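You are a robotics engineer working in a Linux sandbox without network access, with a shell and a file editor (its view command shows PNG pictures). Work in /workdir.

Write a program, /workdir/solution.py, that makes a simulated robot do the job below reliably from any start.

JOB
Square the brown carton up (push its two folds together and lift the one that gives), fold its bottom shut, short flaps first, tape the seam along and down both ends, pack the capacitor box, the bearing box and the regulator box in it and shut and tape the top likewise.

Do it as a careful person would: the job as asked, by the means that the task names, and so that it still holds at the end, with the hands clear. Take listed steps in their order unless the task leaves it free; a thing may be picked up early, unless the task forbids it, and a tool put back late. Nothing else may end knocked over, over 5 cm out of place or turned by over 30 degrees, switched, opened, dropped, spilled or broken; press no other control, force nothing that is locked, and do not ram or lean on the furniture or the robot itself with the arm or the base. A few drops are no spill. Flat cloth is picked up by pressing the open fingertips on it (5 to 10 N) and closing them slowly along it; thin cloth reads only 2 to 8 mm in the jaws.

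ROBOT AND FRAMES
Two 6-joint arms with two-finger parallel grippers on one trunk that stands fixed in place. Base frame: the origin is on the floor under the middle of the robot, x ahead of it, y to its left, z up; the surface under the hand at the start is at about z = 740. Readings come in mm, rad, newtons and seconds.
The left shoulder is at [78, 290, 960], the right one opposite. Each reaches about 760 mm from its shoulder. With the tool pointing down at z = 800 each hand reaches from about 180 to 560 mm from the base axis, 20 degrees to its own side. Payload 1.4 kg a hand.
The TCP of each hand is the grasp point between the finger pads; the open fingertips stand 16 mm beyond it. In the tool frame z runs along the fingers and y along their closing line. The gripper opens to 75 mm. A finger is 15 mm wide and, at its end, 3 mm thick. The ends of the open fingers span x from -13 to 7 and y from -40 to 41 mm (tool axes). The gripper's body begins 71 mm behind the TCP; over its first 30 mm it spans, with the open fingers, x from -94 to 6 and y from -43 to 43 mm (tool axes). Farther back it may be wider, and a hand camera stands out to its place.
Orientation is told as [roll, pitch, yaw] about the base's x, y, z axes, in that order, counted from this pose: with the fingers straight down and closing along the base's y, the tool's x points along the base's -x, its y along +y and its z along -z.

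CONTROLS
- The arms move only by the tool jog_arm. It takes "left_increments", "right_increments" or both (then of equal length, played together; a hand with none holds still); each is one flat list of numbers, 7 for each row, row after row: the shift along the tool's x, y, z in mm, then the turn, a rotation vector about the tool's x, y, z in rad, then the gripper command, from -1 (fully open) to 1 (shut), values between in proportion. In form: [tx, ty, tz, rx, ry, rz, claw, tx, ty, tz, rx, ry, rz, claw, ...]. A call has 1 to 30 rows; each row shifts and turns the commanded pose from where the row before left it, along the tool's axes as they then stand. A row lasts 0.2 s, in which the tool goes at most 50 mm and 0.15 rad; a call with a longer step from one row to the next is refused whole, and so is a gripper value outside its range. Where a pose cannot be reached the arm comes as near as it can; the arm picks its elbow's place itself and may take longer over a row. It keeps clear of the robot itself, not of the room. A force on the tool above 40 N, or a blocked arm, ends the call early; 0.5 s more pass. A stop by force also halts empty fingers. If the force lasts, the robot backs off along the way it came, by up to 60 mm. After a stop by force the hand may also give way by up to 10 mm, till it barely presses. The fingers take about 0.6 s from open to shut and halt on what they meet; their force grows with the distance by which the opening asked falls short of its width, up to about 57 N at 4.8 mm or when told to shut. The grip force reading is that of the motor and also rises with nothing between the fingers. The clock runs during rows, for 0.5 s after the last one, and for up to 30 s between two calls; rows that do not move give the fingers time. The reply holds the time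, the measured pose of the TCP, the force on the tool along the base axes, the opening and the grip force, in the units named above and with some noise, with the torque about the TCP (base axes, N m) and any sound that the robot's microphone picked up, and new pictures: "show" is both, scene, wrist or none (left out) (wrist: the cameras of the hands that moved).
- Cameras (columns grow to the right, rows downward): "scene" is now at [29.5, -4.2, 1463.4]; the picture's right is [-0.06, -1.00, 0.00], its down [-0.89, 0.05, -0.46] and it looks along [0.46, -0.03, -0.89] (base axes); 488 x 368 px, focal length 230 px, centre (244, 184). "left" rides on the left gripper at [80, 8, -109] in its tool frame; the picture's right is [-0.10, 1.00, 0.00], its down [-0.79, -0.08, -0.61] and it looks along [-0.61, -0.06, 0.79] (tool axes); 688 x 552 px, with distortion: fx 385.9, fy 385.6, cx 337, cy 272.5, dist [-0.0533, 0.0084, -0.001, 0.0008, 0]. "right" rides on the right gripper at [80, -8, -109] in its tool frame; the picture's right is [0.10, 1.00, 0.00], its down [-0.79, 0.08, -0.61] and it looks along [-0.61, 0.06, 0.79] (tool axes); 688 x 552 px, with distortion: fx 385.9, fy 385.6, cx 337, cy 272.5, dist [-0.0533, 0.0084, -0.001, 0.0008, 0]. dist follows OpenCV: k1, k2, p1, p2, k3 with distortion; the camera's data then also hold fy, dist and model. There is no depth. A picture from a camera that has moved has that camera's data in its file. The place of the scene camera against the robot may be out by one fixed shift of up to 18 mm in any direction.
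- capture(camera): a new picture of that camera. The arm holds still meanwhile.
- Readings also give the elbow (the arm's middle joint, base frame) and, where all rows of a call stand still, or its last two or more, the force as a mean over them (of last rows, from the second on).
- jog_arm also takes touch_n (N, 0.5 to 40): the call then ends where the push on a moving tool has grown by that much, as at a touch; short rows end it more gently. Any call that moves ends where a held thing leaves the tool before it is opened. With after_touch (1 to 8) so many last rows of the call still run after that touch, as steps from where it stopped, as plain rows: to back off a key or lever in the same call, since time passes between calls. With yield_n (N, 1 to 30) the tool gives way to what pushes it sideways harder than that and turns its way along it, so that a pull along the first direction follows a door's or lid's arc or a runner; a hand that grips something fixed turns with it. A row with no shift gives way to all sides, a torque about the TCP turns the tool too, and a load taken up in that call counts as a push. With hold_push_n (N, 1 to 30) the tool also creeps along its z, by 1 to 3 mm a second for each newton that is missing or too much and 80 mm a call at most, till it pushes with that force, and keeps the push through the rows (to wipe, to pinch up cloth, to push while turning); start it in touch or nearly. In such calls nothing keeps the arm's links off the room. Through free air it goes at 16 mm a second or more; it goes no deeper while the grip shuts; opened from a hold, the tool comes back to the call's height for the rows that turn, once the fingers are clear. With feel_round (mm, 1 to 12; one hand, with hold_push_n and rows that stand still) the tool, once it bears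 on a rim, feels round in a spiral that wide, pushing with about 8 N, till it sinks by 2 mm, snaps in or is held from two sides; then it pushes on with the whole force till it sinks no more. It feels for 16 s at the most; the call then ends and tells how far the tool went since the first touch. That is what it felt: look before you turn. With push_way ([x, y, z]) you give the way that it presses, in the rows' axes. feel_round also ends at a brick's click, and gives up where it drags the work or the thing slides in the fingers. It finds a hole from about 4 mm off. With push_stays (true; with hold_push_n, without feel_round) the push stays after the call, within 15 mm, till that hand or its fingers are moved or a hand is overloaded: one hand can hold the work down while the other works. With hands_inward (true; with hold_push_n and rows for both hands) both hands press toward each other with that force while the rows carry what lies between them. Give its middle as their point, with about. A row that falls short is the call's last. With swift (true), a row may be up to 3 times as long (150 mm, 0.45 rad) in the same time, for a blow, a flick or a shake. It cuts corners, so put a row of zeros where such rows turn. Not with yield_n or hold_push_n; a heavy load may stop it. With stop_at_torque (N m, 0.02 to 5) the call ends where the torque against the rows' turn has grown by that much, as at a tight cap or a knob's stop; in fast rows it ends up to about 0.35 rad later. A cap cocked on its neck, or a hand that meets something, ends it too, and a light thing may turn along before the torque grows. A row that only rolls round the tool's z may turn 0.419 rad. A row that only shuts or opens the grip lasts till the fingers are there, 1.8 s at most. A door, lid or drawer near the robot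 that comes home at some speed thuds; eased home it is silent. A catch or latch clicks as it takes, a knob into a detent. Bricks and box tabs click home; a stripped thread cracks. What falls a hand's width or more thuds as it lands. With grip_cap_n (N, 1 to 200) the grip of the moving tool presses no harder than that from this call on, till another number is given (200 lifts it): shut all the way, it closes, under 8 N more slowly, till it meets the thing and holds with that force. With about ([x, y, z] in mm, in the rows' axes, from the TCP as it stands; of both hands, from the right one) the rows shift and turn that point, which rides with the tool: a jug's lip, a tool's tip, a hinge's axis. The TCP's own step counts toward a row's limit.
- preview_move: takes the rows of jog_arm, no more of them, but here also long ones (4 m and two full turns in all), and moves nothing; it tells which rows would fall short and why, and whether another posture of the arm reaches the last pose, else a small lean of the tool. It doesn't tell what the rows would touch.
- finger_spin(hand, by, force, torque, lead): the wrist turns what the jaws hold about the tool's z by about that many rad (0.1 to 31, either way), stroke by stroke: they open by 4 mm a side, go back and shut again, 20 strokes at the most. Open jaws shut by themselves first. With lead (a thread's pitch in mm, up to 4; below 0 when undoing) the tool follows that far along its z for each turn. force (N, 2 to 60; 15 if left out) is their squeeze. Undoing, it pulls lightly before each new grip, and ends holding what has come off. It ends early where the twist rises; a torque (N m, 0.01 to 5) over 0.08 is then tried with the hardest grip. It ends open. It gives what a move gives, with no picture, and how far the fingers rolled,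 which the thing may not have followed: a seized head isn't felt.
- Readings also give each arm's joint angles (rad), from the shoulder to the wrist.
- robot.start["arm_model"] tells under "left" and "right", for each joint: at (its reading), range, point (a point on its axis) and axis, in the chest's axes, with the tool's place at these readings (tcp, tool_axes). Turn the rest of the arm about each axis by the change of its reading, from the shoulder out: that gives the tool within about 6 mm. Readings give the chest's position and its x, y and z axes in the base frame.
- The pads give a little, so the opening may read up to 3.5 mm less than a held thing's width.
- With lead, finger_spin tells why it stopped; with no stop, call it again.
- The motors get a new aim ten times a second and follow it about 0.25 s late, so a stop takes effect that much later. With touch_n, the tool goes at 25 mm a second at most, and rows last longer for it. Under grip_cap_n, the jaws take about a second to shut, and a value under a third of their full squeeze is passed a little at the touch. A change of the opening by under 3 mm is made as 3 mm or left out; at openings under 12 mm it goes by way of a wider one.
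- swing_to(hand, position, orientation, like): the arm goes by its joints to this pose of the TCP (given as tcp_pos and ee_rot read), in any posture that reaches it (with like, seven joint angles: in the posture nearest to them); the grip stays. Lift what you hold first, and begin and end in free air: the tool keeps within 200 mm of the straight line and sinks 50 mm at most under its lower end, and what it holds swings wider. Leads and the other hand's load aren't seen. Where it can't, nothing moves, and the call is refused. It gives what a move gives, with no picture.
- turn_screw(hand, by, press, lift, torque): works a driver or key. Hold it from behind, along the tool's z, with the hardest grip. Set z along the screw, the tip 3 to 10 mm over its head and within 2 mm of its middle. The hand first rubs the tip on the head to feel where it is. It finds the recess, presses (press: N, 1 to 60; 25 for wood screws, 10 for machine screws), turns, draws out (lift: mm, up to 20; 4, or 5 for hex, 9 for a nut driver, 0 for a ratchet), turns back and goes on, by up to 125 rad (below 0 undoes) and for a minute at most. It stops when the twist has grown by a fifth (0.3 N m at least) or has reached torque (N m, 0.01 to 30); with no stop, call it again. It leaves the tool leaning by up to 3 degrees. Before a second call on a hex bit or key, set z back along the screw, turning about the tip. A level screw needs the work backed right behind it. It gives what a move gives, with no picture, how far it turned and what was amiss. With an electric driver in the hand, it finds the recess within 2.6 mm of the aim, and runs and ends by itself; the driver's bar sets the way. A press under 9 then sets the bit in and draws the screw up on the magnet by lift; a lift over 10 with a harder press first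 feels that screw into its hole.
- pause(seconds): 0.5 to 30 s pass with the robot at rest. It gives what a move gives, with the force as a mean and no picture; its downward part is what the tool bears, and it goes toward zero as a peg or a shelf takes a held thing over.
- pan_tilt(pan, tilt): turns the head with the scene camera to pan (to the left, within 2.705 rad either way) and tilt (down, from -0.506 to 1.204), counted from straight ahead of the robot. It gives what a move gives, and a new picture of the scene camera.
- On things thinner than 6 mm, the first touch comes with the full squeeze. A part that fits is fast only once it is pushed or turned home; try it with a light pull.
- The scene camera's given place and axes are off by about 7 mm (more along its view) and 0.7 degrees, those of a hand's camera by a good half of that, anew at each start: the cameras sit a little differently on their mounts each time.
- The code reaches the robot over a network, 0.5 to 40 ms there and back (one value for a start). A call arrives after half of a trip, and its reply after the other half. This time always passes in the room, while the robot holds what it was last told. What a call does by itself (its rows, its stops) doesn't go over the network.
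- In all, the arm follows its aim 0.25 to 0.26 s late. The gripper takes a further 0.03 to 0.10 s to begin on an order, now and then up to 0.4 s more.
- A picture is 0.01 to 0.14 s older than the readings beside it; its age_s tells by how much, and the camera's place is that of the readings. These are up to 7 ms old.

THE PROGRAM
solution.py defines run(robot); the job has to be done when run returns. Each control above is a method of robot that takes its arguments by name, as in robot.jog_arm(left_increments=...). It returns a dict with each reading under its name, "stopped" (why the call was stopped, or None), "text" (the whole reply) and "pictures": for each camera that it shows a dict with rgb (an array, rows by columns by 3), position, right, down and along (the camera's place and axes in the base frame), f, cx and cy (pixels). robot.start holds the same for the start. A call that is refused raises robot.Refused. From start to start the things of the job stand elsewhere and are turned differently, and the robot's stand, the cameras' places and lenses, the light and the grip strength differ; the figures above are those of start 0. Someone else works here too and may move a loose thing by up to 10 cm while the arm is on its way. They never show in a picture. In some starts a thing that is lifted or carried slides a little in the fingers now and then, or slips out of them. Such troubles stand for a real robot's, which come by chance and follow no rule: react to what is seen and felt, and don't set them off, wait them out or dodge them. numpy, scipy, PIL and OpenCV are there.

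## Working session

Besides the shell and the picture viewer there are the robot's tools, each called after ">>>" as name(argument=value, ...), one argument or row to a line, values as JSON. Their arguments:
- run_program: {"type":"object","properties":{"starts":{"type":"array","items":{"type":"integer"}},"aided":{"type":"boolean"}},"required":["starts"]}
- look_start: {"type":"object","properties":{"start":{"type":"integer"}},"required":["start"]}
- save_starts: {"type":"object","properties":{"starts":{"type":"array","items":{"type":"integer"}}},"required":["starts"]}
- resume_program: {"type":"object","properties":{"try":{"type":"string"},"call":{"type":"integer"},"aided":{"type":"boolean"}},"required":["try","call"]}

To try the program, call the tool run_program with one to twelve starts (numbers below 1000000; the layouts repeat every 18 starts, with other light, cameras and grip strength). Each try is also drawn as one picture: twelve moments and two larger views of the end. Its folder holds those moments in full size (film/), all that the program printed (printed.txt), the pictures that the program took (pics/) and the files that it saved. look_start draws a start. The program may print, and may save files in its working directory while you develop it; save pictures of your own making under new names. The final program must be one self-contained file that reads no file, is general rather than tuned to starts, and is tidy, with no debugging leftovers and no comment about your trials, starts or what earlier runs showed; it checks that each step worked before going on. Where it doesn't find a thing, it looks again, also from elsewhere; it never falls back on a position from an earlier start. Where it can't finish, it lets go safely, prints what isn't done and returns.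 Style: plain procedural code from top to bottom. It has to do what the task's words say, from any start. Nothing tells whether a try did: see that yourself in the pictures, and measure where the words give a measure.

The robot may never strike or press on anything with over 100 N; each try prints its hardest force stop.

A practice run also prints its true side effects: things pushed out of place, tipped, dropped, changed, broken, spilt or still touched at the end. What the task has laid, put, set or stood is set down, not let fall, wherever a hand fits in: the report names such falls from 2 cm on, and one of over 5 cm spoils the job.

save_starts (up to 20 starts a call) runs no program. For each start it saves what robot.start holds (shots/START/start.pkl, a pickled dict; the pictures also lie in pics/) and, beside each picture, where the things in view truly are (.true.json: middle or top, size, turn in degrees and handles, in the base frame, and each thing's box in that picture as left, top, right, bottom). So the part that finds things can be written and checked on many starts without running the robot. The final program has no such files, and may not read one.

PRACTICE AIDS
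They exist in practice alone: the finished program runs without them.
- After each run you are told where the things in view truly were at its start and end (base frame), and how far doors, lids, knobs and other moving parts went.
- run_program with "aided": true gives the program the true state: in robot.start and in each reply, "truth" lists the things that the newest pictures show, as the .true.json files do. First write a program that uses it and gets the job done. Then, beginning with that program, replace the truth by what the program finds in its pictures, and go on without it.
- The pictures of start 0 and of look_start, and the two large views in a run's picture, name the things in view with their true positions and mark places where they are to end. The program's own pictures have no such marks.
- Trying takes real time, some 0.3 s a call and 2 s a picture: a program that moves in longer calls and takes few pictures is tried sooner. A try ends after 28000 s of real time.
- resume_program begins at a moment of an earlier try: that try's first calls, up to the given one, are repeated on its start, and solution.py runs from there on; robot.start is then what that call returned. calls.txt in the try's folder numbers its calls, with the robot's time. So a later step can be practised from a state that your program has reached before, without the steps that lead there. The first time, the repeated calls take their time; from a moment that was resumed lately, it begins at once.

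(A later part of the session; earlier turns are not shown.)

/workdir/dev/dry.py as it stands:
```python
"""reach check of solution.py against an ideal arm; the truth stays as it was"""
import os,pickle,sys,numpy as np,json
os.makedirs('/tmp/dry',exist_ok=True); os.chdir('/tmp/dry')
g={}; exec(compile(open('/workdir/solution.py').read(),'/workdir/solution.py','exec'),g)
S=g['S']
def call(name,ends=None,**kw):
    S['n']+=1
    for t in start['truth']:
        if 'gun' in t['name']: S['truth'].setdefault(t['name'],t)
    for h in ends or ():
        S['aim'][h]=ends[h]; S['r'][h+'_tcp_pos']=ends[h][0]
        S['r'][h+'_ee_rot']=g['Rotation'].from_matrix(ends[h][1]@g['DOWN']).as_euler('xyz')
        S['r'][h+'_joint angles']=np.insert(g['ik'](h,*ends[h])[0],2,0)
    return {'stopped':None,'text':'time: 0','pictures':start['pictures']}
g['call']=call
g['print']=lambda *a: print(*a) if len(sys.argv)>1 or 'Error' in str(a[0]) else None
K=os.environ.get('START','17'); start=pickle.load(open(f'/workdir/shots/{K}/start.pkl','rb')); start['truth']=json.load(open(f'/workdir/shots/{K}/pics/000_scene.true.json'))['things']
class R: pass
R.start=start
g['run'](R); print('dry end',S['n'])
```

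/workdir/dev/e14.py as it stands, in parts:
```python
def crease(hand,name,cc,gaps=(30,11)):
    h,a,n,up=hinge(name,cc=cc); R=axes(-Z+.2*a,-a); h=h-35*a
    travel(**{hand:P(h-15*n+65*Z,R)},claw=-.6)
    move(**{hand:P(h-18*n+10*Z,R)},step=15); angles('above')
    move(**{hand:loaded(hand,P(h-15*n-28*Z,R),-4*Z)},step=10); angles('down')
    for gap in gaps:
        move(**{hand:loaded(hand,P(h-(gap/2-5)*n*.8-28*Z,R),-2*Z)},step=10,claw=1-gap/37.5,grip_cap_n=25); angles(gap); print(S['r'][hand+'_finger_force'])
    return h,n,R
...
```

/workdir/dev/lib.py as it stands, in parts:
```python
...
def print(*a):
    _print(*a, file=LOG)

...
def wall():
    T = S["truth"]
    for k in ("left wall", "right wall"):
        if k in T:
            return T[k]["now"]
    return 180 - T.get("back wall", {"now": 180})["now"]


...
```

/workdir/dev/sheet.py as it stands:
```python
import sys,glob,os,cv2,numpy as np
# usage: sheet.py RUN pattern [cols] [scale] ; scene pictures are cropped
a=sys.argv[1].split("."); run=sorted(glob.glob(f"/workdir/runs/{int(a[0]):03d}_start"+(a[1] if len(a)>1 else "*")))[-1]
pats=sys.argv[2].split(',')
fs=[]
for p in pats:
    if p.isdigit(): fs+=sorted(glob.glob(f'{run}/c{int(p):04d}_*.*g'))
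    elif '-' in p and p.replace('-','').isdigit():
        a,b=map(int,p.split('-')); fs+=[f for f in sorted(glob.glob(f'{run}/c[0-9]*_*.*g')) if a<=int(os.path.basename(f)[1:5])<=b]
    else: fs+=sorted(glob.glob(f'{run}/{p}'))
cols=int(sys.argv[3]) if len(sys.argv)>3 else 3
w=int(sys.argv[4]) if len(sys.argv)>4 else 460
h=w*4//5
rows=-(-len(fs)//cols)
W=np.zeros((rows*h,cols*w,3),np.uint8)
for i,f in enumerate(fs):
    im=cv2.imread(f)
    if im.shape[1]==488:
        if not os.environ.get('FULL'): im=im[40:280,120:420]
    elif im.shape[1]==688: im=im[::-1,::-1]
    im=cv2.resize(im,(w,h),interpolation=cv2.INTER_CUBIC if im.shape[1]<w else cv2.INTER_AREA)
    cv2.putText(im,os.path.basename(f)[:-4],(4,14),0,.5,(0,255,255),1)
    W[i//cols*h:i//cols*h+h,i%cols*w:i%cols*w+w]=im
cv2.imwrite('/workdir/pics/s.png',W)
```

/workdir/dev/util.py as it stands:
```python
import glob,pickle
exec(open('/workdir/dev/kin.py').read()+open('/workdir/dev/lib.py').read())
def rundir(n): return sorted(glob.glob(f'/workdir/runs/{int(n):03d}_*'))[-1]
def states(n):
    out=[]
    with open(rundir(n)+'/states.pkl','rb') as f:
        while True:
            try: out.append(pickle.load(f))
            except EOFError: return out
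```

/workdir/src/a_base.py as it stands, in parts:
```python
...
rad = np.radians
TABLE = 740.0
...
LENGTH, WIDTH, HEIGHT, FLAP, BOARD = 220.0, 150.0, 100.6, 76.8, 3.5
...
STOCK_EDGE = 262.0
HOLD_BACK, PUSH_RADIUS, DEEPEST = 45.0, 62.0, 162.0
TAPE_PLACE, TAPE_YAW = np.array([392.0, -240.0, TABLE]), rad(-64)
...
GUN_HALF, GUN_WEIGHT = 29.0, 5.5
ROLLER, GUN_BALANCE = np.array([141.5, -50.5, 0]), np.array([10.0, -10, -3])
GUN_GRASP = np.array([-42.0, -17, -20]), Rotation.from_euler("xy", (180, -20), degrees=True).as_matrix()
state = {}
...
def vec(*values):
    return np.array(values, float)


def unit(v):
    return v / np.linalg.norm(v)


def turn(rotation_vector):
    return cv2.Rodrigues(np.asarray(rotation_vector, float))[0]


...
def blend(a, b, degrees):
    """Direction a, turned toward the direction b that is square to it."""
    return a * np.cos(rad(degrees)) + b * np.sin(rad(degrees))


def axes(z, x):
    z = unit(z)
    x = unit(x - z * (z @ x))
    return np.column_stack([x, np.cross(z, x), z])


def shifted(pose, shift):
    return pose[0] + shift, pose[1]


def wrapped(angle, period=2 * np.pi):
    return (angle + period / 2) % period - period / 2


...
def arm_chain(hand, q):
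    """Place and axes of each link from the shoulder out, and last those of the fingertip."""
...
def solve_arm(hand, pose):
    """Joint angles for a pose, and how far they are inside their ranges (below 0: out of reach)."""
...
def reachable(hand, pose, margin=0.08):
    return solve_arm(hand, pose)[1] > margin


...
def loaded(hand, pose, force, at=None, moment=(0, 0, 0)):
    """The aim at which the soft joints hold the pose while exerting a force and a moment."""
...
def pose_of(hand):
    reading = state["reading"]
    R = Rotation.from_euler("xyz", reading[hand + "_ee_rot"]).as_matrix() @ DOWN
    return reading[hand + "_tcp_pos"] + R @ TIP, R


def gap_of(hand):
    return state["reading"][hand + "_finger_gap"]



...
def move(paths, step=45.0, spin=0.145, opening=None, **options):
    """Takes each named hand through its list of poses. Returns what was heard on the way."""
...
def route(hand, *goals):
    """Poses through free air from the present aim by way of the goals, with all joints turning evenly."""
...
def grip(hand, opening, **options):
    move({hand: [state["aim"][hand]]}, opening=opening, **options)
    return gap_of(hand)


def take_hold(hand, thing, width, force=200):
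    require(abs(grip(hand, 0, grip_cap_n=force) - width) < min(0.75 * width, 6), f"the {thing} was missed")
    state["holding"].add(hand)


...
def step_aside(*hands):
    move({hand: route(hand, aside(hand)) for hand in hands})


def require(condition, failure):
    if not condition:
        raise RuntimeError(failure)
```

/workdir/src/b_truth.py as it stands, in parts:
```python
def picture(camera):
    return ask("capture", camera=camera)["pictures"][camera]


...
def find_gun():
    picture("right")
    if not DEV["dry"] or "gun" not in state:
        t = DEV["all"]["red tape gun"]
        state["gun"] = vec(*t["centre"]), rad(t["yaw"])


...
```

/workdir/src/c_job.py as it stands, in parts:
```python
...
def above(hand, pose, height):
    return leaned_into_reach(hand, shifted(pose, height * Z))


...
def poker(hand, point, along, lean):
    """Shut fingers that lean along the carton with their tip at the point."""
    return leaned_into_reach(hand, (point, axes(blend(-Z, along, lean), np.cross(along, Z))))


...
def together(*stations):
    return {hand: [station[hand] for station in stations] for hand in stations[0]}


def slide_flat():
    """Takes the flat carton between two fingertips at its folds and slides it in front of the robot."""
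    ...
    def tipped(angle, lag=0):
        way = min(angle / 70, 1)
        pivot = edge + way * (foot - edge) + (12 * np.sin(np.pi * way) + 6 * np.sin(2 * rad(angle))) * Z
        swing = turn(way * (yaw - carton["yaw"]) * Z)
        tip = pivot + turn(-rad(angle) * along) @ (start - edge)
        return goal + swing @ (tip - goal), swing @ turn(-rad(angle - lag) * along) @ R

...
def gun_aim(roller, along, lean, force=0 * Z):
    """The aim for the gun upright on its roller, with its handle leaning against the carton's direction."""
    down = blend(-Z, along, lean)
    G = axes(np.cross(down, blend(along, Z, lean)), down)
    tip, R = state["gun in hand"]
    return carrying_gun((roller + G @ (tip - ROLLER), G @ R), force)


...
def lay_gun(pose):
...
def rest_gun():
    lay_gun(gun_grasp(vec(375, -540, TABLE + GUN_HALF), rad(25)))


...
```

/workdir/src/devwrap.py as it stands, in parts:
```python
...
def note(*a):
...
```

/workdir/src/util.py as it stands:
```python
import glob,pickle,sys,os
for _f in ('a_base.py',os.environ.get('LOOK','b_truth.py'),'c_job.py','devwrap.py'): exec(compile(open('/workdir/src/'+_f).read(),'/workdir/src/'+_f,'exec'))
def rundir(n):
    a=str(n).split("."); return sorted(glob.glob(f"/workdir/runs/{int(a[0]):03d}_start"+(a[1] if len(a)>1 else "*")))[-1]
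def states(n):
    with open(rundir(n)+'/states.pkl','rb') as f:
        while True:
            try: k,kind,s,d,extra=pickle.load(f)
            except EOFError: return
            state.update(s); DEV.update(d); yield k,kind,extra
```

```bash
cd /workdir/src
./sub c_job.py <<'E'
    slide_flat()
...
    span_after((6, 38, 30, -4), (4, 45, 40, -6), (3, 60, 50, -10), (2, 75, 62), (3, 90, 62), (3, 105, 62), (3, 120, 62), (3, 132, 62))
===>
    slide_flat()
    along, stop, start = -Y, pose_of("left")[0], pose_of("right")[0]

    def station(force, angle, lean, other=-15, spare=0):
        fold = start + WIDTH * (blend(along, Z, angle) - along) + (spare + state["opening"]["right"] / 2) * along
        return {"left": loaded("left", poker("left", stop, along, lean), force * along - 5 * Z),
                "right": loaded("right", poker("right", fold, along, other), force * unit(stop - fold) - 4 * (angle < 2) * Z)}

    def span_after(*stations):
        move(together(*(station(*numbers) for numbers in stations)), step=10, spin=0.07)
        note("span", np.linalg.norm(pose_of("left")[0] - pose_of("right")[0]) - gap_of("right") / 2)
        return np.linalg.norm(pose_of("left")[0] - pose_of("right")[0]) - gap_of("right") / 2

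    # Leaning, with its outer fingertip on the table, the right hand has the inner one at the very crease.
    for opening in (13, 9, 16, 12, 6):
        move(together(station(0, 1, 10, -10, 3), station(0, 3, 10, -25, 14)), step=20)
        grip("right", opening)
        require(span_after((0, 1, 10, -25, 12), (6, 1, 10, -25)) > LENGTH + WIDTH - 25, "the folds were missed")
        flat = span_after((7, 22, 10, -25))
        span_after((24, 22, 10, -25))
        if span_after((8, 22, 12, -25), (8, 32, 18, -20)) < flat - 7:
            break
        span_after((6, 1, 10, -25))
    else:
        require(False, "the folds did not give")
    span_after((6, 38, 30), (4, 45, 40), (3, 60, 50), (2, 75, 62), (3, 90, 62), (3, 105, 62), (3, 120, 62), (3, 132, 62))
=====
np.interp(angle, (60, 120), (22, 8))
===>
np.interp(angle, (25, 60, 120), (37, 22, 8))
=====
def gun_grasp(place, yaw):
...
def carrying_gun(
===>
def gun_grasp(place, yaw):
    """The grasp on the handle of the lying gun, turned as little as the wrist needs, or None."""
    tip = place + turn(yaw * Z) @ GUN_GRASP[0]
    poses = [(tip, turn((yaw + extra) * Z) @ GUN_GRASP[1]) for extra in rad(np.arange(13))]
    return next((pose for pose in poses if reachable("right", pose, 0.04)), None)


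def shift_gun(goal, goal_yaw):
    """Slides the lying gun by its handle to a place, and turns it as far toward a direction as the wrist allows."""
    place, yaw = state["gun"]
    choices = []
    for way, share in itertools.product((1, -1), np.linspace(0, 1, 9)):
        path = []
        for t in np.linspace(0, 1, 6):
            G = turn((yaw + t * share * wrapped(goal_yaw - yaw)) * Z)
            tip = place + t * (goal - place) + G @ (-82, -17, -12)
            out = (tip - (60, -300, 0)) * (1, 1, 0)
            path.append((tip, axes(blend(-Z, unit(out), np.interp(np.linalg.norm(out), (420, 600), (0, 45))), way * G @ X)))
        choices.append((all(reachable("right", pose, 0.04) for pose in path), share, path))
    path = max(choices, key=lambda choice: choice[:2])[2]
    move({"right": route("right", above("right", path[0], 100)) + [shifted(path[0], 50 * Z), path[0]]}, opening=70)
    take_hold("right", "tape gun's handle", 23)
    move({"right": [loaded("right", pose, 3 * Z) for pose in path] + path[-1:]}, step=20, spin=0.1)
    grip("right", 70)
    move({"right": [shifted(path[-1], 50 * Z), above("right", path[-1], 100)]})
    state["gun"] = goal, goal_yaw
    step_aside("right")


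def carrying_gun(
=====
    find_gun()
    pose = gun_grasp(*state["gun"])
    move({"right": route("right", above("right", pose, 110))}, opening=60)
    find_gun()
    pose = gun_grasp(*state["gun"])
    state.setdefault("gun home", pose)
===>
    find_gun()
    state.setdefault("gun home", state["gun"])
    if not gun_grasp(*state["gun"]):
        shift_gun(*GUN_REST)
    move({"right": route("right", above("right", gun_grasp(*state["gun"]), 110))}, opening=60)
    find_gun()
    pose = gun_grasp(*state["gun"])
=====
    lay_gun(gun_grasp(vec(375, -540, TABLE + GUN_HALF), rad(25)))
===>
    lay_gun(gun_grasp(*GUN_REST))
=====
    lay_gun(state["gun home"])
===>
    if gun_grasp(*state["gun home"]):
        lay_gun(gun_grasp(*state["gun home"]))
    else:
        rest_gun()
        find_gun()
        shift_gun(*state["gun home"])
E
./sub a_base.py <<'E'
ROLLER, GUN_BALANCE
===>
GUN_REST = np.array([375, -540, TABLE + GUN_HALF]), rad(25)
ROLLER, GUN_BALANCE
E
./mk 99
```

```text
clear_work_place/fla {'leaf': (5, 7, 'left')}
square_up/fla {'table': (-13, 32, 'left')}
stand_on_top_flaps/lyi {'reach': (3, 37, 'right[ 1.1  0.6  2.8 -1.5  2.7 -1.3]')}
leave_tape/inv {'guncarton': (20, 144, 'right')}
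stand_upright/lyi {'pole': (25, 162, 'right')}
pack_bearing/upr {'reach': (5, 200, 'left[ 0.8  1.2  0.6  1.5  1.2 -0.5]')}
hold_far_edge/upr {'table': (11, 307, 'left')}
finish_tape/upr {'table': (11, 308, 'left')}
leave_tape/upr {'table': (11, 320, 'left'), 'guncarton': (21, 320, 'right')}
return_gun/upr {'guncarton': (30, 326, 'right')}
dry end 329 calls 515 s 
```

>>> run_program(
  starts=[3,8,0],
  aided=true,
)

```text
start 3: the program ran to its end; ended at 231 s after 147 calls; force stops 0; side effects: pk gun is still touched; picture: runs/062_start3/film.png
truly, at the start (base frame, mm): capacitor box middle [516.0, -5.0, 758.0], turned 11.0 degrees; brown carton inside top [482.0, -195.0, 818.0], turned -103.0 degrees; bearing box middle [303.0, -87.0, 754.0], turned 14.0 degrees; regulator box middle [454.0, 195.0, 762.0], turned -26.0 degrees; brown carton back bottom flap middle [405.0, -331.0, 751.0], turned to 0.0 degrees (shut 90.0, open 0.0); brown carton front bottom flap middle [439.0, -185.0, 742.0], turned to 0.0 degrees (shut 90.0, open 0.0); brown carton left bottom flap middle [451.0, -152.0, 748.0], turned to 0.0 degrees (shut 90.0, open 0.0); brown carton right bottom flap middle [400.0, -366.0, 744.0], turned to -0.0 degrees (shut 90.0, open 0.0); brown carton back wall middle [491.0, -351.0, 751.0], turned to 178.0 degrees (shut 90.0, open 0.0); brown carton left wall middle [533.0, -171.0, 748.0], turned to 2.0 degrees (shut 90.0, open 0.0); brown carton back top flap middle [578.0, -372.0, 751.0], turned to 0.0 degrees (shut 90.0, open 0.0); brown carton front top flap middle [612.0, -226.0, 742.0], turned to 0.0 degrees (shut 90.0, open 0.0); brown carton left top flap middle [616.0, -191.0, 748.0], turned to 0.0 degrees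 (shut 90.0, open 0.0)
truly, at the end (base frame, mm): brown carton middle [293.0, -22.0, 866.0], turned -90.0 degrees; capacitor box middle [416.0, 281.0, 758.0], turned 2.0 degrees; brown carton inside top [370.0, -22.0, 911.0], turned -90.0 degrees; bearing box middle [500.0, 281.0, 754.0], turned 2.0 degrees; regulator box middle [315.0, 283.0, 762.0], turned 1.0 degrees; red tape gun middle [417.0, -679.0, 769.0], turned 117.0 degrees; brown carton left wall middle [371.0, 87.0, 866.0], turned to 87.5 degrees (shut 90.0, open 0.0); brown carton left bottom flap middle [369.0, 48.0, 914.0], turned to 89.3 degrees (shut 90.0, open 0.0); brown carton left top flap middle [371.0, 87.0, 782.0], turned to -0.0 degrees (shut 90.0, open 0.0); brown carton front bottom flap middle [293.0, -22.0, 955.0], turned to -1.0 degrees (shut 90.0, open 0.0); brown carton back bottom flap middle [446.0, -29.0, 955.0], turned to 0.9 degrees (shut 90.0, open 0.0); brown carton back wall middle [447.0, -29.0, 866.0], turned to 92.5 degrees (shut 90.0, open 0.0); brown carton front top flap middle [293.0, -22.0, 778.0], turned to -0.4 degrees (shut 90.0, open 0.0); brown carton right bottom flap middle [371.0, -99.0, 917.0], turned to 84.9 degrees (shut 90.0, open 0.0); brown carton back top flap middle [446.0, -29.0, 778.0], turned to 1.4 degrees (shut 90.0, open 0.0)
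truly, parts that move: brown carton back bottom flap turns from 90 (shut) to 0 (open) degrees: 0 at the start, -5.8 to 5.5 on the way, 0.9 at the end; brown carton front bottom flap turns from 90 (shut) to 0 (open) degrees: 0 at the start, -1.1 to 1.2 on the way, -1 at the end; brown carton left bottom flap turns from 90 (shut) to 0 (open) degrees: 0 at the start, 0 to 172 on the way, 89.3 at the end; brown carton right bottom flap turns from 90 (shut) to 0 (open) degrees: -0 at the start, -0 to 153.3 on the way, 84.9 at the end; brown carton back wall turns from 90 (shut) to 0 (open) degrees: 178 at the start, 45.7 to 178 on the way, 92.5 at the end; brown carton left wall turns from 90 (shut) to 0 (open) degrees: 2 at the start, 2 to 134.3 on the way, 87.5 at the end; brown carton back top flap turns from 90 (shut) to 0 (open) degrees: 0 at the start, 0 to 1.9 on the way, 1.4 at the end; brown carton front top flap turns from 90 (shut) to 0 (open) degrees: 0 at the start, -0.6 to 1.4 on the way, -0.4 at the end

start 8: the program ran to its end; ended at 264 s after 149 calls; force stops 0; side effects: spares front bottom is still touched; pk gun is still touched; picture: runs/062_start8/film.png
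truly, at the start (base frame, mm): brown carton middle [539.0, -193.0, 742.0], turned -103.0 degrees; capacitor box middle [351.0, -29.0, 758.0], turned 142.0 degrees; brown carton inside top [496.0, -183.0, 818.0], turned -103.0 degrees; bearing box middle [372.0, 69.0, 754.0], turned 58.0 degrees; regulator box middle [543.0, 102.0, 762.0], turned -100.0 degrees; brown carton back bottom flap middle [418.0, -319.0, 751.0], turned to 0.0 degrees (shut 90.0, open 0.0); brown carton front bottom flap middle [453.0, -173.0, 742.0], turned to 0.0 degrees (shut 90.0, open 0.0); brown carton left bottom flap middle [464.0, -140.0, 748.0], turned to 0.0 degrees (shut 90.0, open 0.0); brown carton back wall middle [505.0, -339.0, 751.0], turned to 178.0 degrees (shut 90.0, open 0.0); brown carton left wall middle [547.0, -159.0, 748.0], turned to 2.0 degrees (shut 90.0, open 0.0); brown carton back top flap middle [591.0, -360.0, 751.0], turned to 0.0 degrees (shut 90.0, open 0.0); brown carton front top flap middle [626.0, -214.0, 742.0], turned to 0.0 degrees (shut 90.0, open 0.0); brown carton left top flap middle [630.0, -179.0, 748.0], turned to 0.0 degrees (shut 90.0, open 0.0)
truly, at the end (base frame, mm): brown carton middle [307.0, -279.0, 866.0], turned -69.0 degrees; brown carton inside top [378.0, -252.0, 911.0], turned -69.0 degrees; brown carton left bottom flap middle [353.0, -180.0, 915.0], turned to 87.1 degrees (shut 90.0, open 0.0); brown carton front bottom flap middle [338.0, -267.0, 935.0], turned to 62.3 degrees (shut 90.0, open 0.0); red tape gun middle [446.0, -427.0, 1052.0], turned 107.0 degrees; brown carton left wall middle [339.0, -145.0, 866.0], turned to 91.7 degrees (shut 90.0, open 0.0); brown carton back bottom flap middle [434.0, -226.0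, 952.0], turned to 24.3 degrees (shut 90.0, open 0.0); brown carton right bottom flap middle [402.0, -319.0, 914.0], turned to 88.8 degrees (shut 90.0, open 0.0); brown carton back wall middle [449.0, -221.0, 866.0], turned to 88.3 degrees (shut 90.0, open 0.0); brown carton left top flap middle [339.0, -145.0, 782.0], turned to 0.2 degrees (shut 90.0, open 0.0); brown carton front top flap middle [307.0, -279.0, 778.0], turned to 0.0 degrees (shut 90.0, open 0.0); brown carton right wall middle [417.0, -354.0, 866.0], turned to 91.7 degrees (shut 90.0, open 0.0)
truly, parts that move: brown carton back bottom flap turns from 90 (shut) to 0 (open) degrees: 0 at the start, -4.3 to 45 on the way, 24.3 at the end; brown carton front bottom flap turns from 90 (shut) to 0 (open) degrees: 0 at the start, -5.9 to 81 on the way, 62.3 at the end; brown carton left bottom flap turns from 90 (shut) to 0 (open) degrees: 0 at the start, 0 to 151.6 on the way, 87.1 at the end; brown carton back wall turns from 90 (shut) to 0 (open) degrees: 178 at the start, 45 to 178 on the way, 88.3 at the end; brown carton left wall turns from 90 (shut) to 0 (open) degrees: 2 at the start, 2 to 135 on the way, 91.7 at the end; brown carton back top flap turns from 90 (shut) to 0 (open) degrees: 0 at the start, -2.1 to 2.1 on the way, 1.5 at the end; brown carton front top flap turns from 90 (shut) to 0 (open) degrees: 0 at the start, -0.5 to 12.5 on the way, 0 at the end; brown carton left top flap turns from 90 (shut) to 0 (open) degrees: 0 at the start, 0 to 3.6 on the way, 0.2 at the end

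start 0: the program ran to its end; ended at 83 s after 46 calls; force stops 0; side effects: none; picture: runs/062_start0/film.png
truly, at the start (base frame, mm): brown carton middle [332.0, -89.0, 742.0], turned -85.0 degrees; capacitor box middle [369.0, 84.0, 758.0], turned -72.0 degrees; brown carton inside top [288.0, -93.0, 818.0], turned -85.0 degrees; bearing box middle [536.0, 183.0, 754.0], turned 44.0 degrees; regulator box middle [416.0, 187.0, 762.0], turned 102.0 degrees; brown carton left wall middle [329.0, -54.0, 748.0], turned to 2.0 degrees (shut 90.0, open 0.0); brown carton left bottom flap middle [245.0, -62.0, 748.0], turned to 0.0 degrees (shut 90.0, open 0.0); brown carton front bottom flap middle [244.0, -97.0, 742.0], turned to 0.0 degrees (shut 90.0, open 0.0); brown carton back wall middle [346.0, -238.0, 751.0], turned to 178.0 degrees (shut 90.0, open 0.0); brown carton left top flap middle [414.0, -46.0, 748.0], turned to 0.0 degrees (shut 90.0, open 0.0); brown carton back bottom flap middle [257.0, -246.0, 751.0], turned to 0.0 degrees (shut 90.0, open 0.0); brown carton front top flap middle [421.0, -81.0, 742.0], turned to 0.0 degrees (shut 90.0, open 0.0); brown carton back top flap middle [434.0, -230.0, 751.0], turned to 0.0 degrees (shut 90.0, open 0.0); red tape gun middle [426.0, -434.0, 769.0], turned 14.0 degrees; carton leaflet middle [723.0, -225.0, 873.0], turned -96.0 degrees
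truly, at the end (base frame, mm): brown carton middle [397.0, -67.0, 742.0], turned -88.0 degrees; capacitor box middle [511.0, 282.0, 758.0], turned 4.0 degrees; brown carton inside top [352.0, -69.0, 818.0], turned -88.0 degrees; bearing box middle [417.0, 278.0, 754.0], turned 5.0 degrees; regulator box middle [318.0, 281.0, 762.0], turned -177.0 degrees; brown carton back bottom flap middle [311.0, -159.0, 867.0], turned to -0.0 degrees (shut 90.0, open 0.0); brown carton right bottom flap middle [317.0, -226.0, 803.0], turned to -0.0 degrees (shut 90.0, open 0.0); brown carton back wall middle [400.0, -156.0, 867.0], turned to 126.2 degrees (shut 90.0, open 0.0); brown carton front bottom flap middle [308.0, -70.0, 742.0], turned to 0.7 degrees (shut 90.0, open 0.0); brown carton left bottom flap middle [310.0, -3.0, 805.0], turned to -0.0 degrees (shut 90.0, open 0.0); brown carton right wall middle [402.0, -223.0, 803.0], turned to 53.8 degrees (shut 90.0, open 0.0); brown carton left wall middle [395.0, 0.0, 805.0], turned to 53.8 degrees (shut 90.0, open 0.0); brown carton back top flap middle [489.0, -152.0, 867.0], turned to -0.2 degrees (shut 90.0, open 0.0); brown carton right top flap middle [487.0, -220.0, 803.0], turned to 0.0 degrees (shut 90.0, open 0.0); brown carton left top flap middle [479.0, 2.0, 805.0], turned to 1.3 degrees (shut 90.0, open 0.0); brown carton front top flap middle [486.0, -64.0, 742.0], turned to 0.2 degrees (shut 90.0, open 0.0)
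truly, parts that move: brown carton left wall turns from 90 (shut) to 0 (open) degrees: 2 at the start, 2 to 132.5 on the way, 53.8 at the end; brown carton left bottom flap turns from 90 (shut) to 0 (open) degrees: 0 at the start, 0 to 0 on the way, -0 at the end; brown carton front bottom flap turns from 90 (shut) to 0 (open) degrees: 0 at the start, 0 to 0.7 on the way, 0.7 at the end; brown carton back wall turns from 90 (shut) to 0 (open) degrees: 178 at the start, 47.5 to 178 on the way, 126.2 at the end; brown carton left top flap turns from 90 (shut) to 0 (open) degrees: 0 at the start, 0 to 2.8 on the way, 1.3 at the end; brown carton back bottom flap turns from 90 (shut) to 0 (open) degrees: 0 at the start, 0 to 0 on the way, -0 at the end; brown carton front top flap turns from 90 (shut) to 0 (open) degrees: 0 at the start, 0 to 0.2 on the way, 0.2 at the end; brown carton back top flap turns from 90 (shut) to 0 (open) degrees: 0 at the start, -0.2 to 0 on the way, -0.2 at the end
```

```bash
cd /workdir; ./l | grep -v " F " | cut -c1-200
```

```text
#### 062_start0
  0 == survey t=0 real=0 | w=2  [ 339. -164.  746.] yaw -85
  2 == clear_work_place t=3 real=2 | w=2  [ 339. -164.  746.] yaw -85
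  31 == square_up t=44 real=31 | w=2  [ 339. -164.  746.] yaw -85
  38 span 359.2247718857836 | w=2  [ 401. -138.  747.] yaw -87
  39 span 347.65306987779155 | w=2  [ 400. -137.  769.] yaw -88 tilt [ 6.  0. 84.]
  40 span 331.53983344671843 | w=23  [ 399. -134.  773.] yaw -88
  41 span 339.81209124941154 | w=25  [ 401. -132.  780.] yaw -87
  42 span 162.6149617872565 | w=132 tl=3 [395. -15. 805.] yaw -88 tilt [-2.  0. 88.]
  45 == stand_on_top_flaps t=77 real=59 | w=54  [ 399. -111.  804.] yaw -88
  ## 46 ["right hand out of reach, approached as far as the arm can: row 25 (row 25: the arm would meet the robot's body; short by 14.0 mm and 0.0 rad)"]
  46 !! stand_on_top_flaps a move was stopped (out of reach) | w=54  [ 399. -111.  804.] yaw -88
require:273 < move:219 < stand_up:514 < stand_on_top_flaps:539 < attempt:919 RuntimeError('a move was stopped (out of reach)')
  46 failed | w=54  [ 399. -111.  804.] yaw -88
#### 062_start3
  0 == survey t=0 real=0 | w=2  [ 508. -278.  746.] yaw -103
  2 == clear_work_place t=3 real=2 | w=2  [ 508. -278.  746.] yaw -103
  31 == square_up t=44 real=30 | w=2  [ 508. -278.  746.] yaw -103
  38 span 367.4164953908502 | w=2  [ 454. -149.  747.] yaw -94
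  39 span 365.7588261106585 | w=2  [ 456. -148.  769.] yaw -93 tilt [ 6.  0. 84.]
  40 span 345.18499056254075 | w=27  [ 456. -142.  778.] yaw -93
  41 span 352.71184174788453 | w=31  [ 457. -139.  783.] yaw -93
  42 span 165.9107812336705 | w=134  [462. -27. 804.] yaw -93 tilt [-2. -0. 88.]
  45 == stand_on_top_flaps t=80 real=59 | w=73  [459. -99. 815.] yaw -92
  50 tipped | w=72 bb=6 [ 363. -124.  867.] yaw -90
  54 == fold_right_flap t=99 real=72 | w=72  [ 363. -124.  866.] yaw -90
  78 == fold_left_flap t=133 real=110 | w=87 br=98 [370. -30. 866.] yaw -90
  100 == take_gun t=165 real=145 | w=88 bl=89 br=85 [370. -25. 866.] yaw -90
  ## 114 ['heard: thud', 'stopped in row 18 (right hand): the held thing left the tool; the commanded pose is now the measured one']
  114 !! take_gun what was held slipped out of the fingers | w=88 bl=89 br=85 [370. -25. 866.] yaw -90
  125 !! take_gun the tape gun's handle was missed | w=88 bl=89 br=85 [370. -25. 866.] yaw -90
  136 !! take_gun the tape gun's handle was missed | w=88 bl=89 br=85 [370. -25. 866.] yaw -90
  147 !! take_gun the tape gun's handle was missed | w=88 bl=89 br=85 [370. -25. 866.] yaw -90
require:273 < take_hold:257 < shift_gun:671 < take_gun:703 < attempt:919 RuntimeError("the tape gun's handle was missed")
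  147 failed | w=88 bl=89 br=85 [370. -25. 866.] yaw -90
#### 062_start8
  0 == survey t=0 real=0 | w=2  [ 522. -266.  746.] yaw -103
  2 == clear_work_place t=2 real=1 | w=2  [ 522. -266.  746.] yaw -103
  32 == square_up t=47 real=30 | w=2  [ 522. -266.  746.] yaw -103
  39 span 370.29811287766006 | w=2  [ 459. -162.  747.] yaw -93
  40 span 368.67005313812496 | w=2  [ 460. -160.  765.] yaw -92 tilt [ 6.  0. 84.]
  41 span 353.4286162386011 | w=21  [ 460. -155.  771.] yaw -92
  42 span 358.6079439071651 | w=27  [ 462. -152.  779.] yaw -92
  43 span 171.41534755289288 | w=135 bf=2 tl=4 [443. -30. 806.] yaw -95 tilt [-3.  2. 86.]
  46 == stand_on_top_flaps t=83 real=60 | w=58  [ 441. -122.  807.] yaw -93
  51 tipped | w=56 bb=11 br=-4 tf=4 [ 384. -125.  867.] yaw -88
  55 == fold_right_flap t=102 real=74 | w=58  [ 374. -125.  866.] yaw -89
  79 == fold_left_flap t=137 real=109 | w=87 br=86 tf=2 [378. -27. 866.] yaw -91
  100 == take_gun t=167 real=138 | w=87 bl=78 br=80 [382. -24. 866.] yaw -90
  grasp [-44.5 -22.9 -33.4] [ 0.5 -3.  -4.6]
  115 == crease_far_flap t=199 real=161 | w=87 bl=78 br=80 [382. -24. 866.] yaw -90
  122 rolled [-6.  -1.9 -3.4] | w=89 bb=27 bl=82 br=85 tb=2 tf=8 [ 393. -255.  868.] yaw -45
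  126 == crease_near_flap t=226 real=194 | w=88 bb=32 bl=82 br=87 [ 407. -224.  866.] yaw -46
  133 rolled [-2.3 -1.9 -2.1] | w=88 bb=24 bf=81 bl=90 br=89 [ 374. -254.  868.] yaw -67
  137 == press_flaps t=249 real=219 | w=88 bb=24 bf=41 bl=88 br=87 [ 373. -256.  866.] yaw -68
  140 press -0.17878397862458523 | w=88 bb=24 bf=41 bl=88 br=87 [ 373. -256.  866.] yaw -68
  141 press -1.1549778406397697 | w=88 bb=24 bf=44 bl=88 br=87 [ 373. -256.  866.] yaw -68
  142 press -5.939310859947915 | w=88 bb=24 bf=56 bl=88 br=87 tb=2 [ 379. -254.  866.] yaw -70
  143 press -9.015031472676386 | w=88 bb=24 bf=62 bl=89 br=87 [ 379. -254.  866.] yaw -69
  144 == start_tape t=257 real=228 | w=88 bb=24 bf=62 bl=89 br=87 [ 379. -254.  866.] yaw -69
  grasp [-46.1 -18.8 -30.7] [ 0.6 -3.3 -4.4]
  148 roll (124, -55, -10, -5, 0)  | w=92 bb=24 bf=62 bl=87 br=89 [ 378. -250.  866.] yaw -70 roller [120.   3. -46.] lean -11 true [125.   2. -47.]
  149 roll (124, -5, -5, -5, 0)  | w=92 bb=24 bf=62 bl=87 br=89 [ 378. -250.  866.] yaw -70 roller [120.   2.  -3.] lean -6 true [127.  -0.  -3.]
  149 !! start_tape the tape did not take | w=92 bb=24 bf=62 bl=87 br=89 [ 378. -250.  866.] yaw -70
require:273 < start_tape:770 < attempt:919 RuntimeError('the tape did not take')
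  149 failed | w=92 bb=24 bf=62 bl=87 br=89 [ 378. -250.  866.] yaw -70
```

```bash
cd /workdir; ./l 062.8 | grep " F " | sed -n '1,3p;10,17p;24,30p' | cut -c1-120; ./l 062.3 | grep " F " | sed -n '1,3p;11,16p;24,30p' | cut -c1-120; cd src; ./tr 062.8 116-124 l; ./tr 062.3 102-116 r | cut -c1-90; cd ..; python3 dev/sheet.py 62.8 117,126 2 500
```

```text
  61 F 1.5 0.0 angle 11 r 62 | w=92 bf=-2 br=15 [374. -29. 872.] yaw -91 tilt [  1. -87.   3.]
  62 F 1.6 0.1 angle 19 r 62 | w=92 bf=-2 br=23 [374. -28. 872.] yaw -91 tilt [  1. -87.   3.]
  63 F 2.5 0.0 angle 30 r 61 | w=92 bf=-2 br=33 [374. -28. 871.] yaw -91 tilt [  1. -87.   2.]
  70 F 4.7 0.3 angle 130 r 63 | w=87 bf=-5 br=124 [382. -25. 866.] yaw -89
  71 F 5.0 0.1 angle 143 r 62 | w=86 bf=-5 br=134 tf=2 [380. -27. 866.] yaw -90
  72 F 5.4 0.1 angle 151 r 60 | w=86 bf=-5 br=138 tf=2 [378. -28. 866.] yaw -90
  73 F 6.3 0.4 angle 156 r 60 | w=86 bf=-5 br=142 tf=3 [378. -29. 866.] yaw -91
  74 F 7.5 0.6 angle 158 r 59 | w=86 bf=-5 br=143 tf=3 [377. -29. 866.] yaw -91
  85 F 1.5 0.0 angle 8 r 65 | w=87 bf=-3 bl=11 br=84 [379. -24. 869.] yaw -90 tilt [  0. -88.   2.]
  86 F 1.9 -0.5 angle 20 r 65 | w=87 bf=-3 bl=22 br=84 [379. -24. 869.] yaw -90 tilt [  0. -88.   2.]
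  87 F 2.4 -0.7 angle 33 r 63 | w=87 bf=-3 bl=33 br=84 [379. -24. 869.] yaw -90 tilt [  0. -88.   2.]
  94 F 3.9 -0.0 angle 142 r 61 | w=92 bf=-6 bl=134 br=80 [382. -19. 867.] yaw -91
  95 F 3.8 0.1 angle 161 r 62 | w=93 bf=-6 bl=152 br=80 [382. -17. 867.] yaw -91
  60 F 1.5 0.0 angle 10 r 62 | w=89 br=12 [371. -31. 869.] yaw -90
  61 F 1.7 -0.0 angle 19 r 61 | w=89 br=20 [371. -31. 869.] yaw -90
  62 F 2.5 0.1 angle 30 r 61 | w=89 br=30 [372. -31. 869.] yaw -90
  70 F 5.2 0.1 angle 139 r 63 | w=86 br=136 [370. -31. 867.] yaw -90
  71 F 5.8 -0.1 angle 151 r 62 | w=86 br=145 [368. -33. 867.] yaw -91
  72 F 6.3 -0.1 angle 158 r 61 | w=85 br=150 [368. -34. 867.] yaw -91
  73 F 7.2 0.1 angle 164 r 59 | w=84 br=153 [367. -36. 867.] yaw -91
  84 F 1.5 0.0 angle 7 r 66 | w=87 bl=6 br=96 [369. -26. 866.] yaw -90
  85 F 2.0 -0.7 angle 16 r 58 | w=87 bl=14 br=96 [369. -26. 866.] yaw -90
  93 F 5.1 0.3 angle 131 r 63 | w=88 bl=135 br=85 tb=2 [370. -26. 866.] yaw -90
  94 F 4.9 0.1 angle 154 r 61 | w=92 bl=154 br=85 [370. -19. 866.] yaw -90
  95 F 4.3 0.2 angle 173 r 62 | w=92 bl=172 br=85 [370. -19. 866.] yaw -90
  116 l [462. 112. 982.] rel [-136.   79.  242.] F [4. 1. 2.] g 45.0 | w=87 bl=78 br=80 [382. -24. 866.] yaw -90
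  118 l [459.  61. 978.] rel [-86.  76. 238.] F [5. 1. 1.] g 45.0 | w=87 bl=78 br=80 [382. -24. 866.] yaw -90
  119 l [459.  61. 977.] rel [-87.  78. 237.] F [ 0. -0.  1.] g 2.9 | w=88 bb=3 bl=78 br=80 [380. -24. 866.] yaw -91
  120 l [ 419. -125.  975.] rel [-85.  82. 235.] F [0. 1. 1.] g 2.5 | w=88 bl=78 br=80 [ 379. -237.  867.] yaw -65
  121 l [ 370. -160.  968.] rel [-84.  58. 228.] F [-1.  5. 15.] g 14.4 | w=90 bb=18 bl=79 br=82 tb=-2 tf=12 [ 388. -260.  868.] yaw -45
  123 l [ 389. -152.  987.] rel [-68.  32. 247.] F [ 1. -1.  0.] g 2.5 | w=89 bb=45 bl=85 br=88 [ 413. -224.  881.] yaw -47 tilt [ -9. -81.   0.]
  124 l [ 387. -148.  972.] rel [-68.  38. 232.] F [ 0. -0.  0.] g 29.5 | w=88 bb=32 bl=82 br=87 [ 407. -224.  866.] yaw -46
  102 r [ 391. -618.  763.] rel [593.  24.  23.] F [ 2. -1.  0.] g 70.4 | w=88 bl=89 br=85
  103 r [ 392. -617.  765.] rel [592.  25.  25.] F [ 0. -0.  2.] g 21.9 | w=88 bl=89 br=85
  104 r [ 333. -601.  766.] rel [576. -34.  26.] F [ 3. -1.  3.] g 21.9 | w=88 bl=89 br=85
  105 r [ 315. -593.  762.] rel [568. -52.  22.] F [-0.  0.  1.] g 70.2 | w=88 bl=89 br=85
  106 r [ 309. -587.  851.] rel [562. -58. 111.] F [ 0. -0. -2.] g 70.2 | w=88 bl=89 br=85
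  107 r [ 333. -360.  999.] rel [335. -35. 259.] F [ 3. -1.  2.] g 70.2 | w=88 bl=89 br=85
  108 r [ 346. -573.  862.] rel [548. -22. 122.] F [-1.  2.  0.] g 60.0 | w=88 bl=89 br=85
  110 r [ 369. -589.  754.] rel [564.   2.  14.] F [-1.  0.  1.] g 60.0 | w=88 bl=89 br=85
  111 r [ 368. -586.  748.] rel [561.   1.   8.] F [ 0. -0.  1.] g 60.0 | w=88 bl=89 br=85
  112 r [ 367. -585.  747.] rel [560.   0.   7.] F [ 0. -0.  1.] g 21.9 | w=88 bl=89 br=85
  113 r [ 370. -587.  817.] rel [562.   2.  77.] F [ 0. -0. -5.] g 21.9 | w=88 bl=89 br=85
  114 r [ 427. -532. 1091.] rel [506.  60. 351.] F [ 1.  0. -0.] g 0.0 | w=88 bl=89 br=85 
  115 r [ 427. -532. 1091.] rel [506.  59. 351.] F [-1.  1.  0.] g 0.0 | w=88 bl=89 br=85 
  116 r [ 427. -532. 1091.] rel [506.  59. 351.] F [-1.  0. -0.] g 0.0 | w=88 bl=89 br=85 
```

View /workdir/pics/s.png

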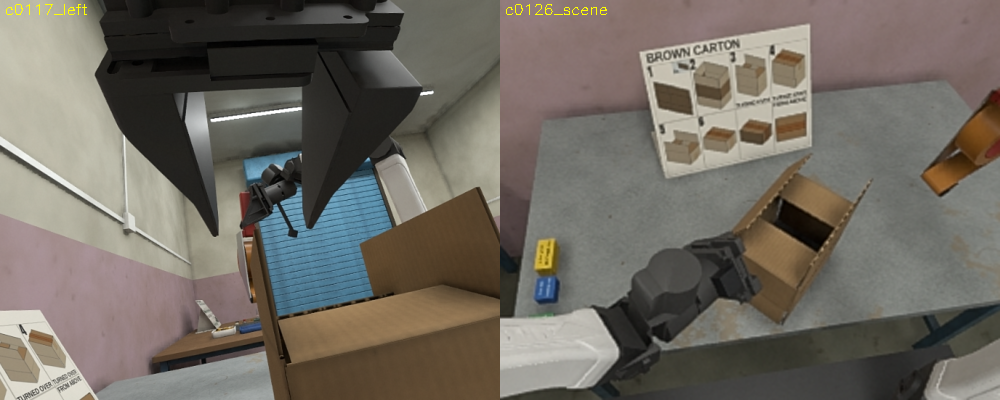

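```bash
cd /workdir/src; cat dry.py; python3 - <<'E'
exec(open('util.py').read())
for run,ks in (('62.0',(46,)),('59.17',(65,)),('62.8',(47,))):
  for k,kind,extra in states(run):
    if k in ks and kind=='jog_arm':
        q=np.delete(state['reading']['right_joint angles'],2)
        print(run,k,[p.round() for p,R in arm_chain('right',q)],q)
E
```

```text
"""kinematic dry run of solution.py: reach margins, gaps between arms, to the pole, table, leaflet and the carton"""
import os,pickle,sys,json,numpy as np
os.makedirs('/tmp/dry',exist_ok=True); os.chdir('/tmp/dry')
exec(compile(open('/workdir/solution.py').read(),'/workdir/solution.py','exec'))
if 'def true_state' in open('/workdir/solution.py').read():
    _old={f.__name__ for f in STEPS}; exec(open('/workdir/src/b_truth.py').read()); STEPS=tuple(globals().get(f.__name__,f) for f in STEPS)
DEV['dry']=True
K=os.environ.get('START','17'); start=pickle.load(open(f'/workdir/shots/{K}/start.pkl','rb')); start['truth']=json.load(open(f'/workdir/shots/{K}/pics/000_scene.true.json'))['things']
DEV['all']['red tape gun']={'centre':[450,-600,769],'yaw':8}
worst={}; clock={}
def low(k,v,info=''):
    w=worst.setdefault(DEV['step']+'/'+state.get('carton',{}).get('stance','')[:3],{})
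    if v<w.get(k,(1e9,))[0]: w[k]=(v,DEV['n']+1,info)
def require(c,m): pass
_gap=gap_of
class Any(float):
    def __sub__(s,o): return 0.
def gap_of(h): return Any(45.)
class R:
    start=start; t=0
    def jog_arm(s,**kw):
        P={h:state['aim'][h] for h in SIDE}; out={}
        rows={h:np.reshape(kw[h+'_increments'],(-1,7)) for h in SIDE if h+'_increments' in kw}
        n=len(next(iter(rows.values()))); s.t+=.2*n+.5; clock[DEV['step']]=clock.get(DEV['step'],0)+.2*n+.5
        for i in range(n):
            A={}
            for h in SIDE:
                if h in rows:
                    r=rows[h][i]; assert np.linalg.norm(r[:3])<=50 and np.linalg.norm(r[3:6])<=.15 and abs(r[6])<=1,r
                    p,Q=P[h]; Q2=Q@turn(r[3:6]); P[h]=(p-Q@TIP+Q@r[:3]+Q2@TIP,Q2)
                q,m=solve_arm(h,P[h]); low('reach',m*100,h+str(q.round(1))); A[h]=a=arm_spheres(h,q,state['opening'][h])
                low('pole',(np.hypot(a[:,0],a[:,1])-a[:,3]-40).min(),h)
                b=a[:-72]; low('table',(b[:,2]-b[:,3]-740).min(),h)
                d=(573+(a[:,2]-740)*.364-a[:,0])*.94-a[:,3]; d=np.maximum(np.maximum(d,a[:,2]-a[:,3]-1005),a[:,1]-a[:,3]-120)
                if K=='17': low('leaf',d.min(),h)
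                c=state.get('carton',{})
                if h=='right' and 'gun in hand' in state:
                    G=P[h][1]@GUN_GRASP[1].T; o=P[h][0]-G@GUN_GRASP[0]
                    g=np.array([(33+30*np.cos(t),7.5+30*np.sin(t),z,25) for t in np.arange(8)*np.pi/4 for z in(-8,8)]+[(x,y,z,12) for x,y in((141.5,-50.5),(125,-24),(105,-35)) for z in(-18,18)]+[(x,-17,0,16) for x in(-140,-110,-80)])
                    g=np.c_[o+g[:,:3]@G.T,g[:,3]]
                    d=(573+(g[:,2]-740)*.364-g[:,0])*.94-g[:,3]; d=np.maximum(np.maximum(d,g[:,2]-g[:,3]-1005),-400-g[:,1]-g[:,3]); low('leaf',d.min(),'gun')
                    if DEV['step'] in('take_gun','rest_gun','return_gun','leave_tape','crease_far_flap'):
                        low('guncarton',clearance(np.r_[g,a],c['at'],c['yaw'],(227,157,rim_height()-740+77*np.cos(rad(min(c['flaps'].values()))))),h)
                if c.get('stance') in('inverted','upright') and os.environ.get('CARTON'):
                    low('carton',clearance(b,c['at'],c['yaw'],(227,157,rim_height()-740+77*np.cos(rad(min(c['flaps'].values()))))),h)
            a,b=A['left'],A['right']; d=np.linalg.norm(a[:,None,:3]-b[None,:,:3],axis=2)-a[:,None,3]-b[None,:,3]
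            low('arms',d.min(),str(tuple(map(int,np.unravel_index(d.argmin(),d.shape)))))
        for h in SIDE:
            out[h+'_tcp_pos']=P[h][0]-P[h][1]@TIP; out[h+'_ee_rot']=Rotation.from_matrix(P[h][1]@DOWN).as_euler('xyz')
        return dict(out,stopped=None,text='time: 0\nheard: rip',time=s.t)
    def capture(s,**kw): return dict(stopped=None,text='',pictures=start['pictures'])
    pan_tilt=pause=capture
r=R(); run(r)
lim=dict(guncarton=35,reach=5,pole=35,table=12,leaf=25,arms=35,carton=10)
for k,w in worst.items():
    bad={a:(round(v[0]),)+v[1:] for a,v in w.items() if v[0]<lim[a]}
    if bad: print(k,bad)
print('dry end',DEV['n'],'calls',round(r.t),'s', {k:round(v) for k,v in clock.items()} if len(sys.argv)>1 else '')
62.0 46 [array([  60., -300.,  960.]), array([  62., -280.,  960.]), array([  67., -228., 1219.]), array([  72., -166.,  974.]), array([  77., -116.,  920.]), array([  77., -116.,  920.]), array([ 258., -161.,  901.])] [ 1.5  0.2  2.9 -0.7  3.  -0.7]
59.17 65 [array([  60., -300.,  960.]), array([  61., -280.,  960.]), array([  67., -182., 1205.]), array([ 77., -36., 999.]), array([ 78., -21., 927.]), array([ 78., -21., 927.]), array([256., -70., 898.])] [ 1.5  0.4  2.4  0.2  3.  -0.2]
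62.8 47 [array([  60., -300.,  960.]), array([  65., -281.,  960.]), array([  96., -172., 1199.]), array([ 100., -161.,  947.]), array([ 117., -100.,  908.]), array([ 117., -100.,  908.]), array([ 295., -152.,  883.])] [ 1.3  0.4  2.9 -1.2  2.9 -1. ]
```

```bash
cd /workdir/src; ./sub c_job.py <<'E'
    R = axes(blend(across, -Z, 8), along)
...
    take_hold("right", "flap", BOARD)
===>
    R = axes(blend(blend(across, -Z, 6), along, 36), across)
    back = start - 65 * blend(across, along, 36)
    move({"left": route("left", (back + 100 * Z + 20 * across, R)) + [(back + height * Z, R) for height in (50, 8)]}, opening=75)
    picture("left")
    move({"left": [(start, R)]}, step=20)
    take_hold("left", "flap", BOARD)
=====
    move({"right": [tipped(angle) for angle in (14, 28, 42, 56, 70)]}, step=25, spin=0.1)
...
    step_aside("right")
===>
    move({"left": [tipped(angle) for angle in (14, 28, 42, 56, 70)]}, step=25, spin=0.1)
    move({"left": [tipped(80, 3), tipped(90, 10)]}, step=12)
    note("tipped")
    grip("left", 60)
    move({"left": [shifted(tipped(90, 20), 60 * Z - 15 * along)]})
    step_aside("left")
=====
    last = station(0, 50, 40)
...
    move(together(station(0, 110, 62), station(0, 90, 62), station(0, 70, 55), last, away), step=20, spin=0.1)
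===>
    last = station(0, 68, 45, -10, 12)
    away = {"left": poker("left", stop - 40 * along + 70 * Z, along, 30),
            "right": poker("right", last["right"][0] + 50 * along + 40 * Z, along, 0)}
    move(together(station(0, 110, 62), station(0, 90, 62), station(0, 75, 55), last, away), step=20, spin=0.1)
=====
    goal = vec(430, -60, TABLE)
===>
    goal = vec(420, -50, TABLE)
=====
def fold_short_flap(holder, pusher):
===>
def fold_short_flap(holder, pusher, deepest):
=====
        goal = min(angle + 14, DEEPEST + 3)
===>
        goal = min(angle + 14, deepest + 3)
=====
        if angle > DEEPEST - 3 or (angle > 148 and gain < 3):
===>
        if angle > deepest - 3 or (angle > 150 and gain < 3):
=====
def fold_right_flap():
...
def crease_long_flap(side):
===>
def lock_square():
    """A first short flap between the long walls keeps the carton square while the other is creased."""
    fold_short_flap("left", "right", 130)


def fold_left_flap():
    fold_short_flap("right", "left", 182)


def fold_right_flap():
    fold_short_flap("left", "right", 182)


def crease_long_flap(side):
=====
SHUT = (fold_right_flap, fold_left_flap, take_gun,
===>
SHUT = (fold_left_flap, fold_right_flap, take_gun,
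=====
stand_on_top_flaps, *SHUT
===>
stand_on_top_flaps, lock_square, *SHUT
=====
def gun_waiting():
    return gun_aim(vec(430, -480, 950), turn(rad(-75) * Z) @ X, 0)
===>
def gun_waiting(height=45):
    return gun_aim(vec(450, -485, TABLE + height), turn(rad(-70) * Z) @ X, 0)


def gun_rising(pose):
    """Aims that turn the gun from lying to upright, all the way low over the table."""
    start, end = (solve_arm("right", aim)[0] for aim in (carrying_gun(shifted(pose, 50 * Z)), gun_waiting()))
    outline = (np.array([(155, -60, -29), (155, -20, -29), (90, 60, -29)]) - GUN_GRASP[0]) @ GUN_GRASP[1]
    aims = [arm_chain("right", q)[-1] for q in np.linspace(start, end, 9)]
    return [shifted(aim, max(0, TABLE + 75 - (aim[0] + outline @ aim[1].T)[:, 2].min()) * Z) for aim in aims]
=====
    move({"right": [carrying_gun(shifted(pose, height * Z)) for height in (10, 70)]}, step=25)
    move({"right": route("right", carrying_gun(above("right", pose, 250)), gun_waiting())})
===>
    move({"right": [carrying_gun(shifted(pose, 10 * Z))] + gun_rising(pose)}, step=30)
=====
    move({"right": route("right", gun_waiting(), *(carrying_gun(above("right", pose, height)) for height in (250, 70)))})
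===>
    move({"right": gun_rising(pose)[::-1]}, step=30)
=====
    move({"right": route("right", gun_aim(top + 160 * along + 30 * Z, along, -10))})
===>
    move({"right": [gun_waiting(top[2] - TABLE), gun_aim(top + 160 * along + 30 * Z, along, -10)]})
=====
gun_aim(top + 160 * along + 60 * Z, along, 0), gun_waiting()]})
===>
gun_waiting(top[2] + 60 - TABLE), gun_waiting()]})
E
sed -i 's/HOLD_BACK, PUSH_RADIUS, DEEPEST = 45.0, 62.0, 162.0/HOLD_BACK, PUSH_RADIUS = 45.0, 62.0/' a_base.py; ./mk 99
```

```text
clear_work_place/fla {'leaf': (5, 7, 'left')}
square_up/fla {'table': (-12, 32, 'left')}
stand_on_top_flaps/lyi {'reach': (-12, 41, 'left[ 0.8  1.1  0.2  1.3  1.2 -0.8]'), 'pole': (19, 35, 'left')}
leave_tape/inv {'guncarton': (20, 186, 'right')}
rest_gun/inv {'guncarton': (-12, 190, 'right')}
stand_upright/lyi {'reach': (-10, 204, 'left[ 1.4  0.6  2.7 -1.6  2.3 -1.6]')}
pack_bearing/upr {'reach': (5, 243, 'left[ 0.8  1.2  0.6  1.5  1.2 -0.5]')}
hold_far_edge/upr {'table': (11, 373, 'left')}
finish_tape/upr {'table': (11, 374, 'left')}
leave_tape/upr {'table': (11, 386, 'left'), 'guncarton': (21, 386, 'right')}
return_gun/upr {'guncarton': (-5, 390, 'right')}
dry end 394 calls 601 s 
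```

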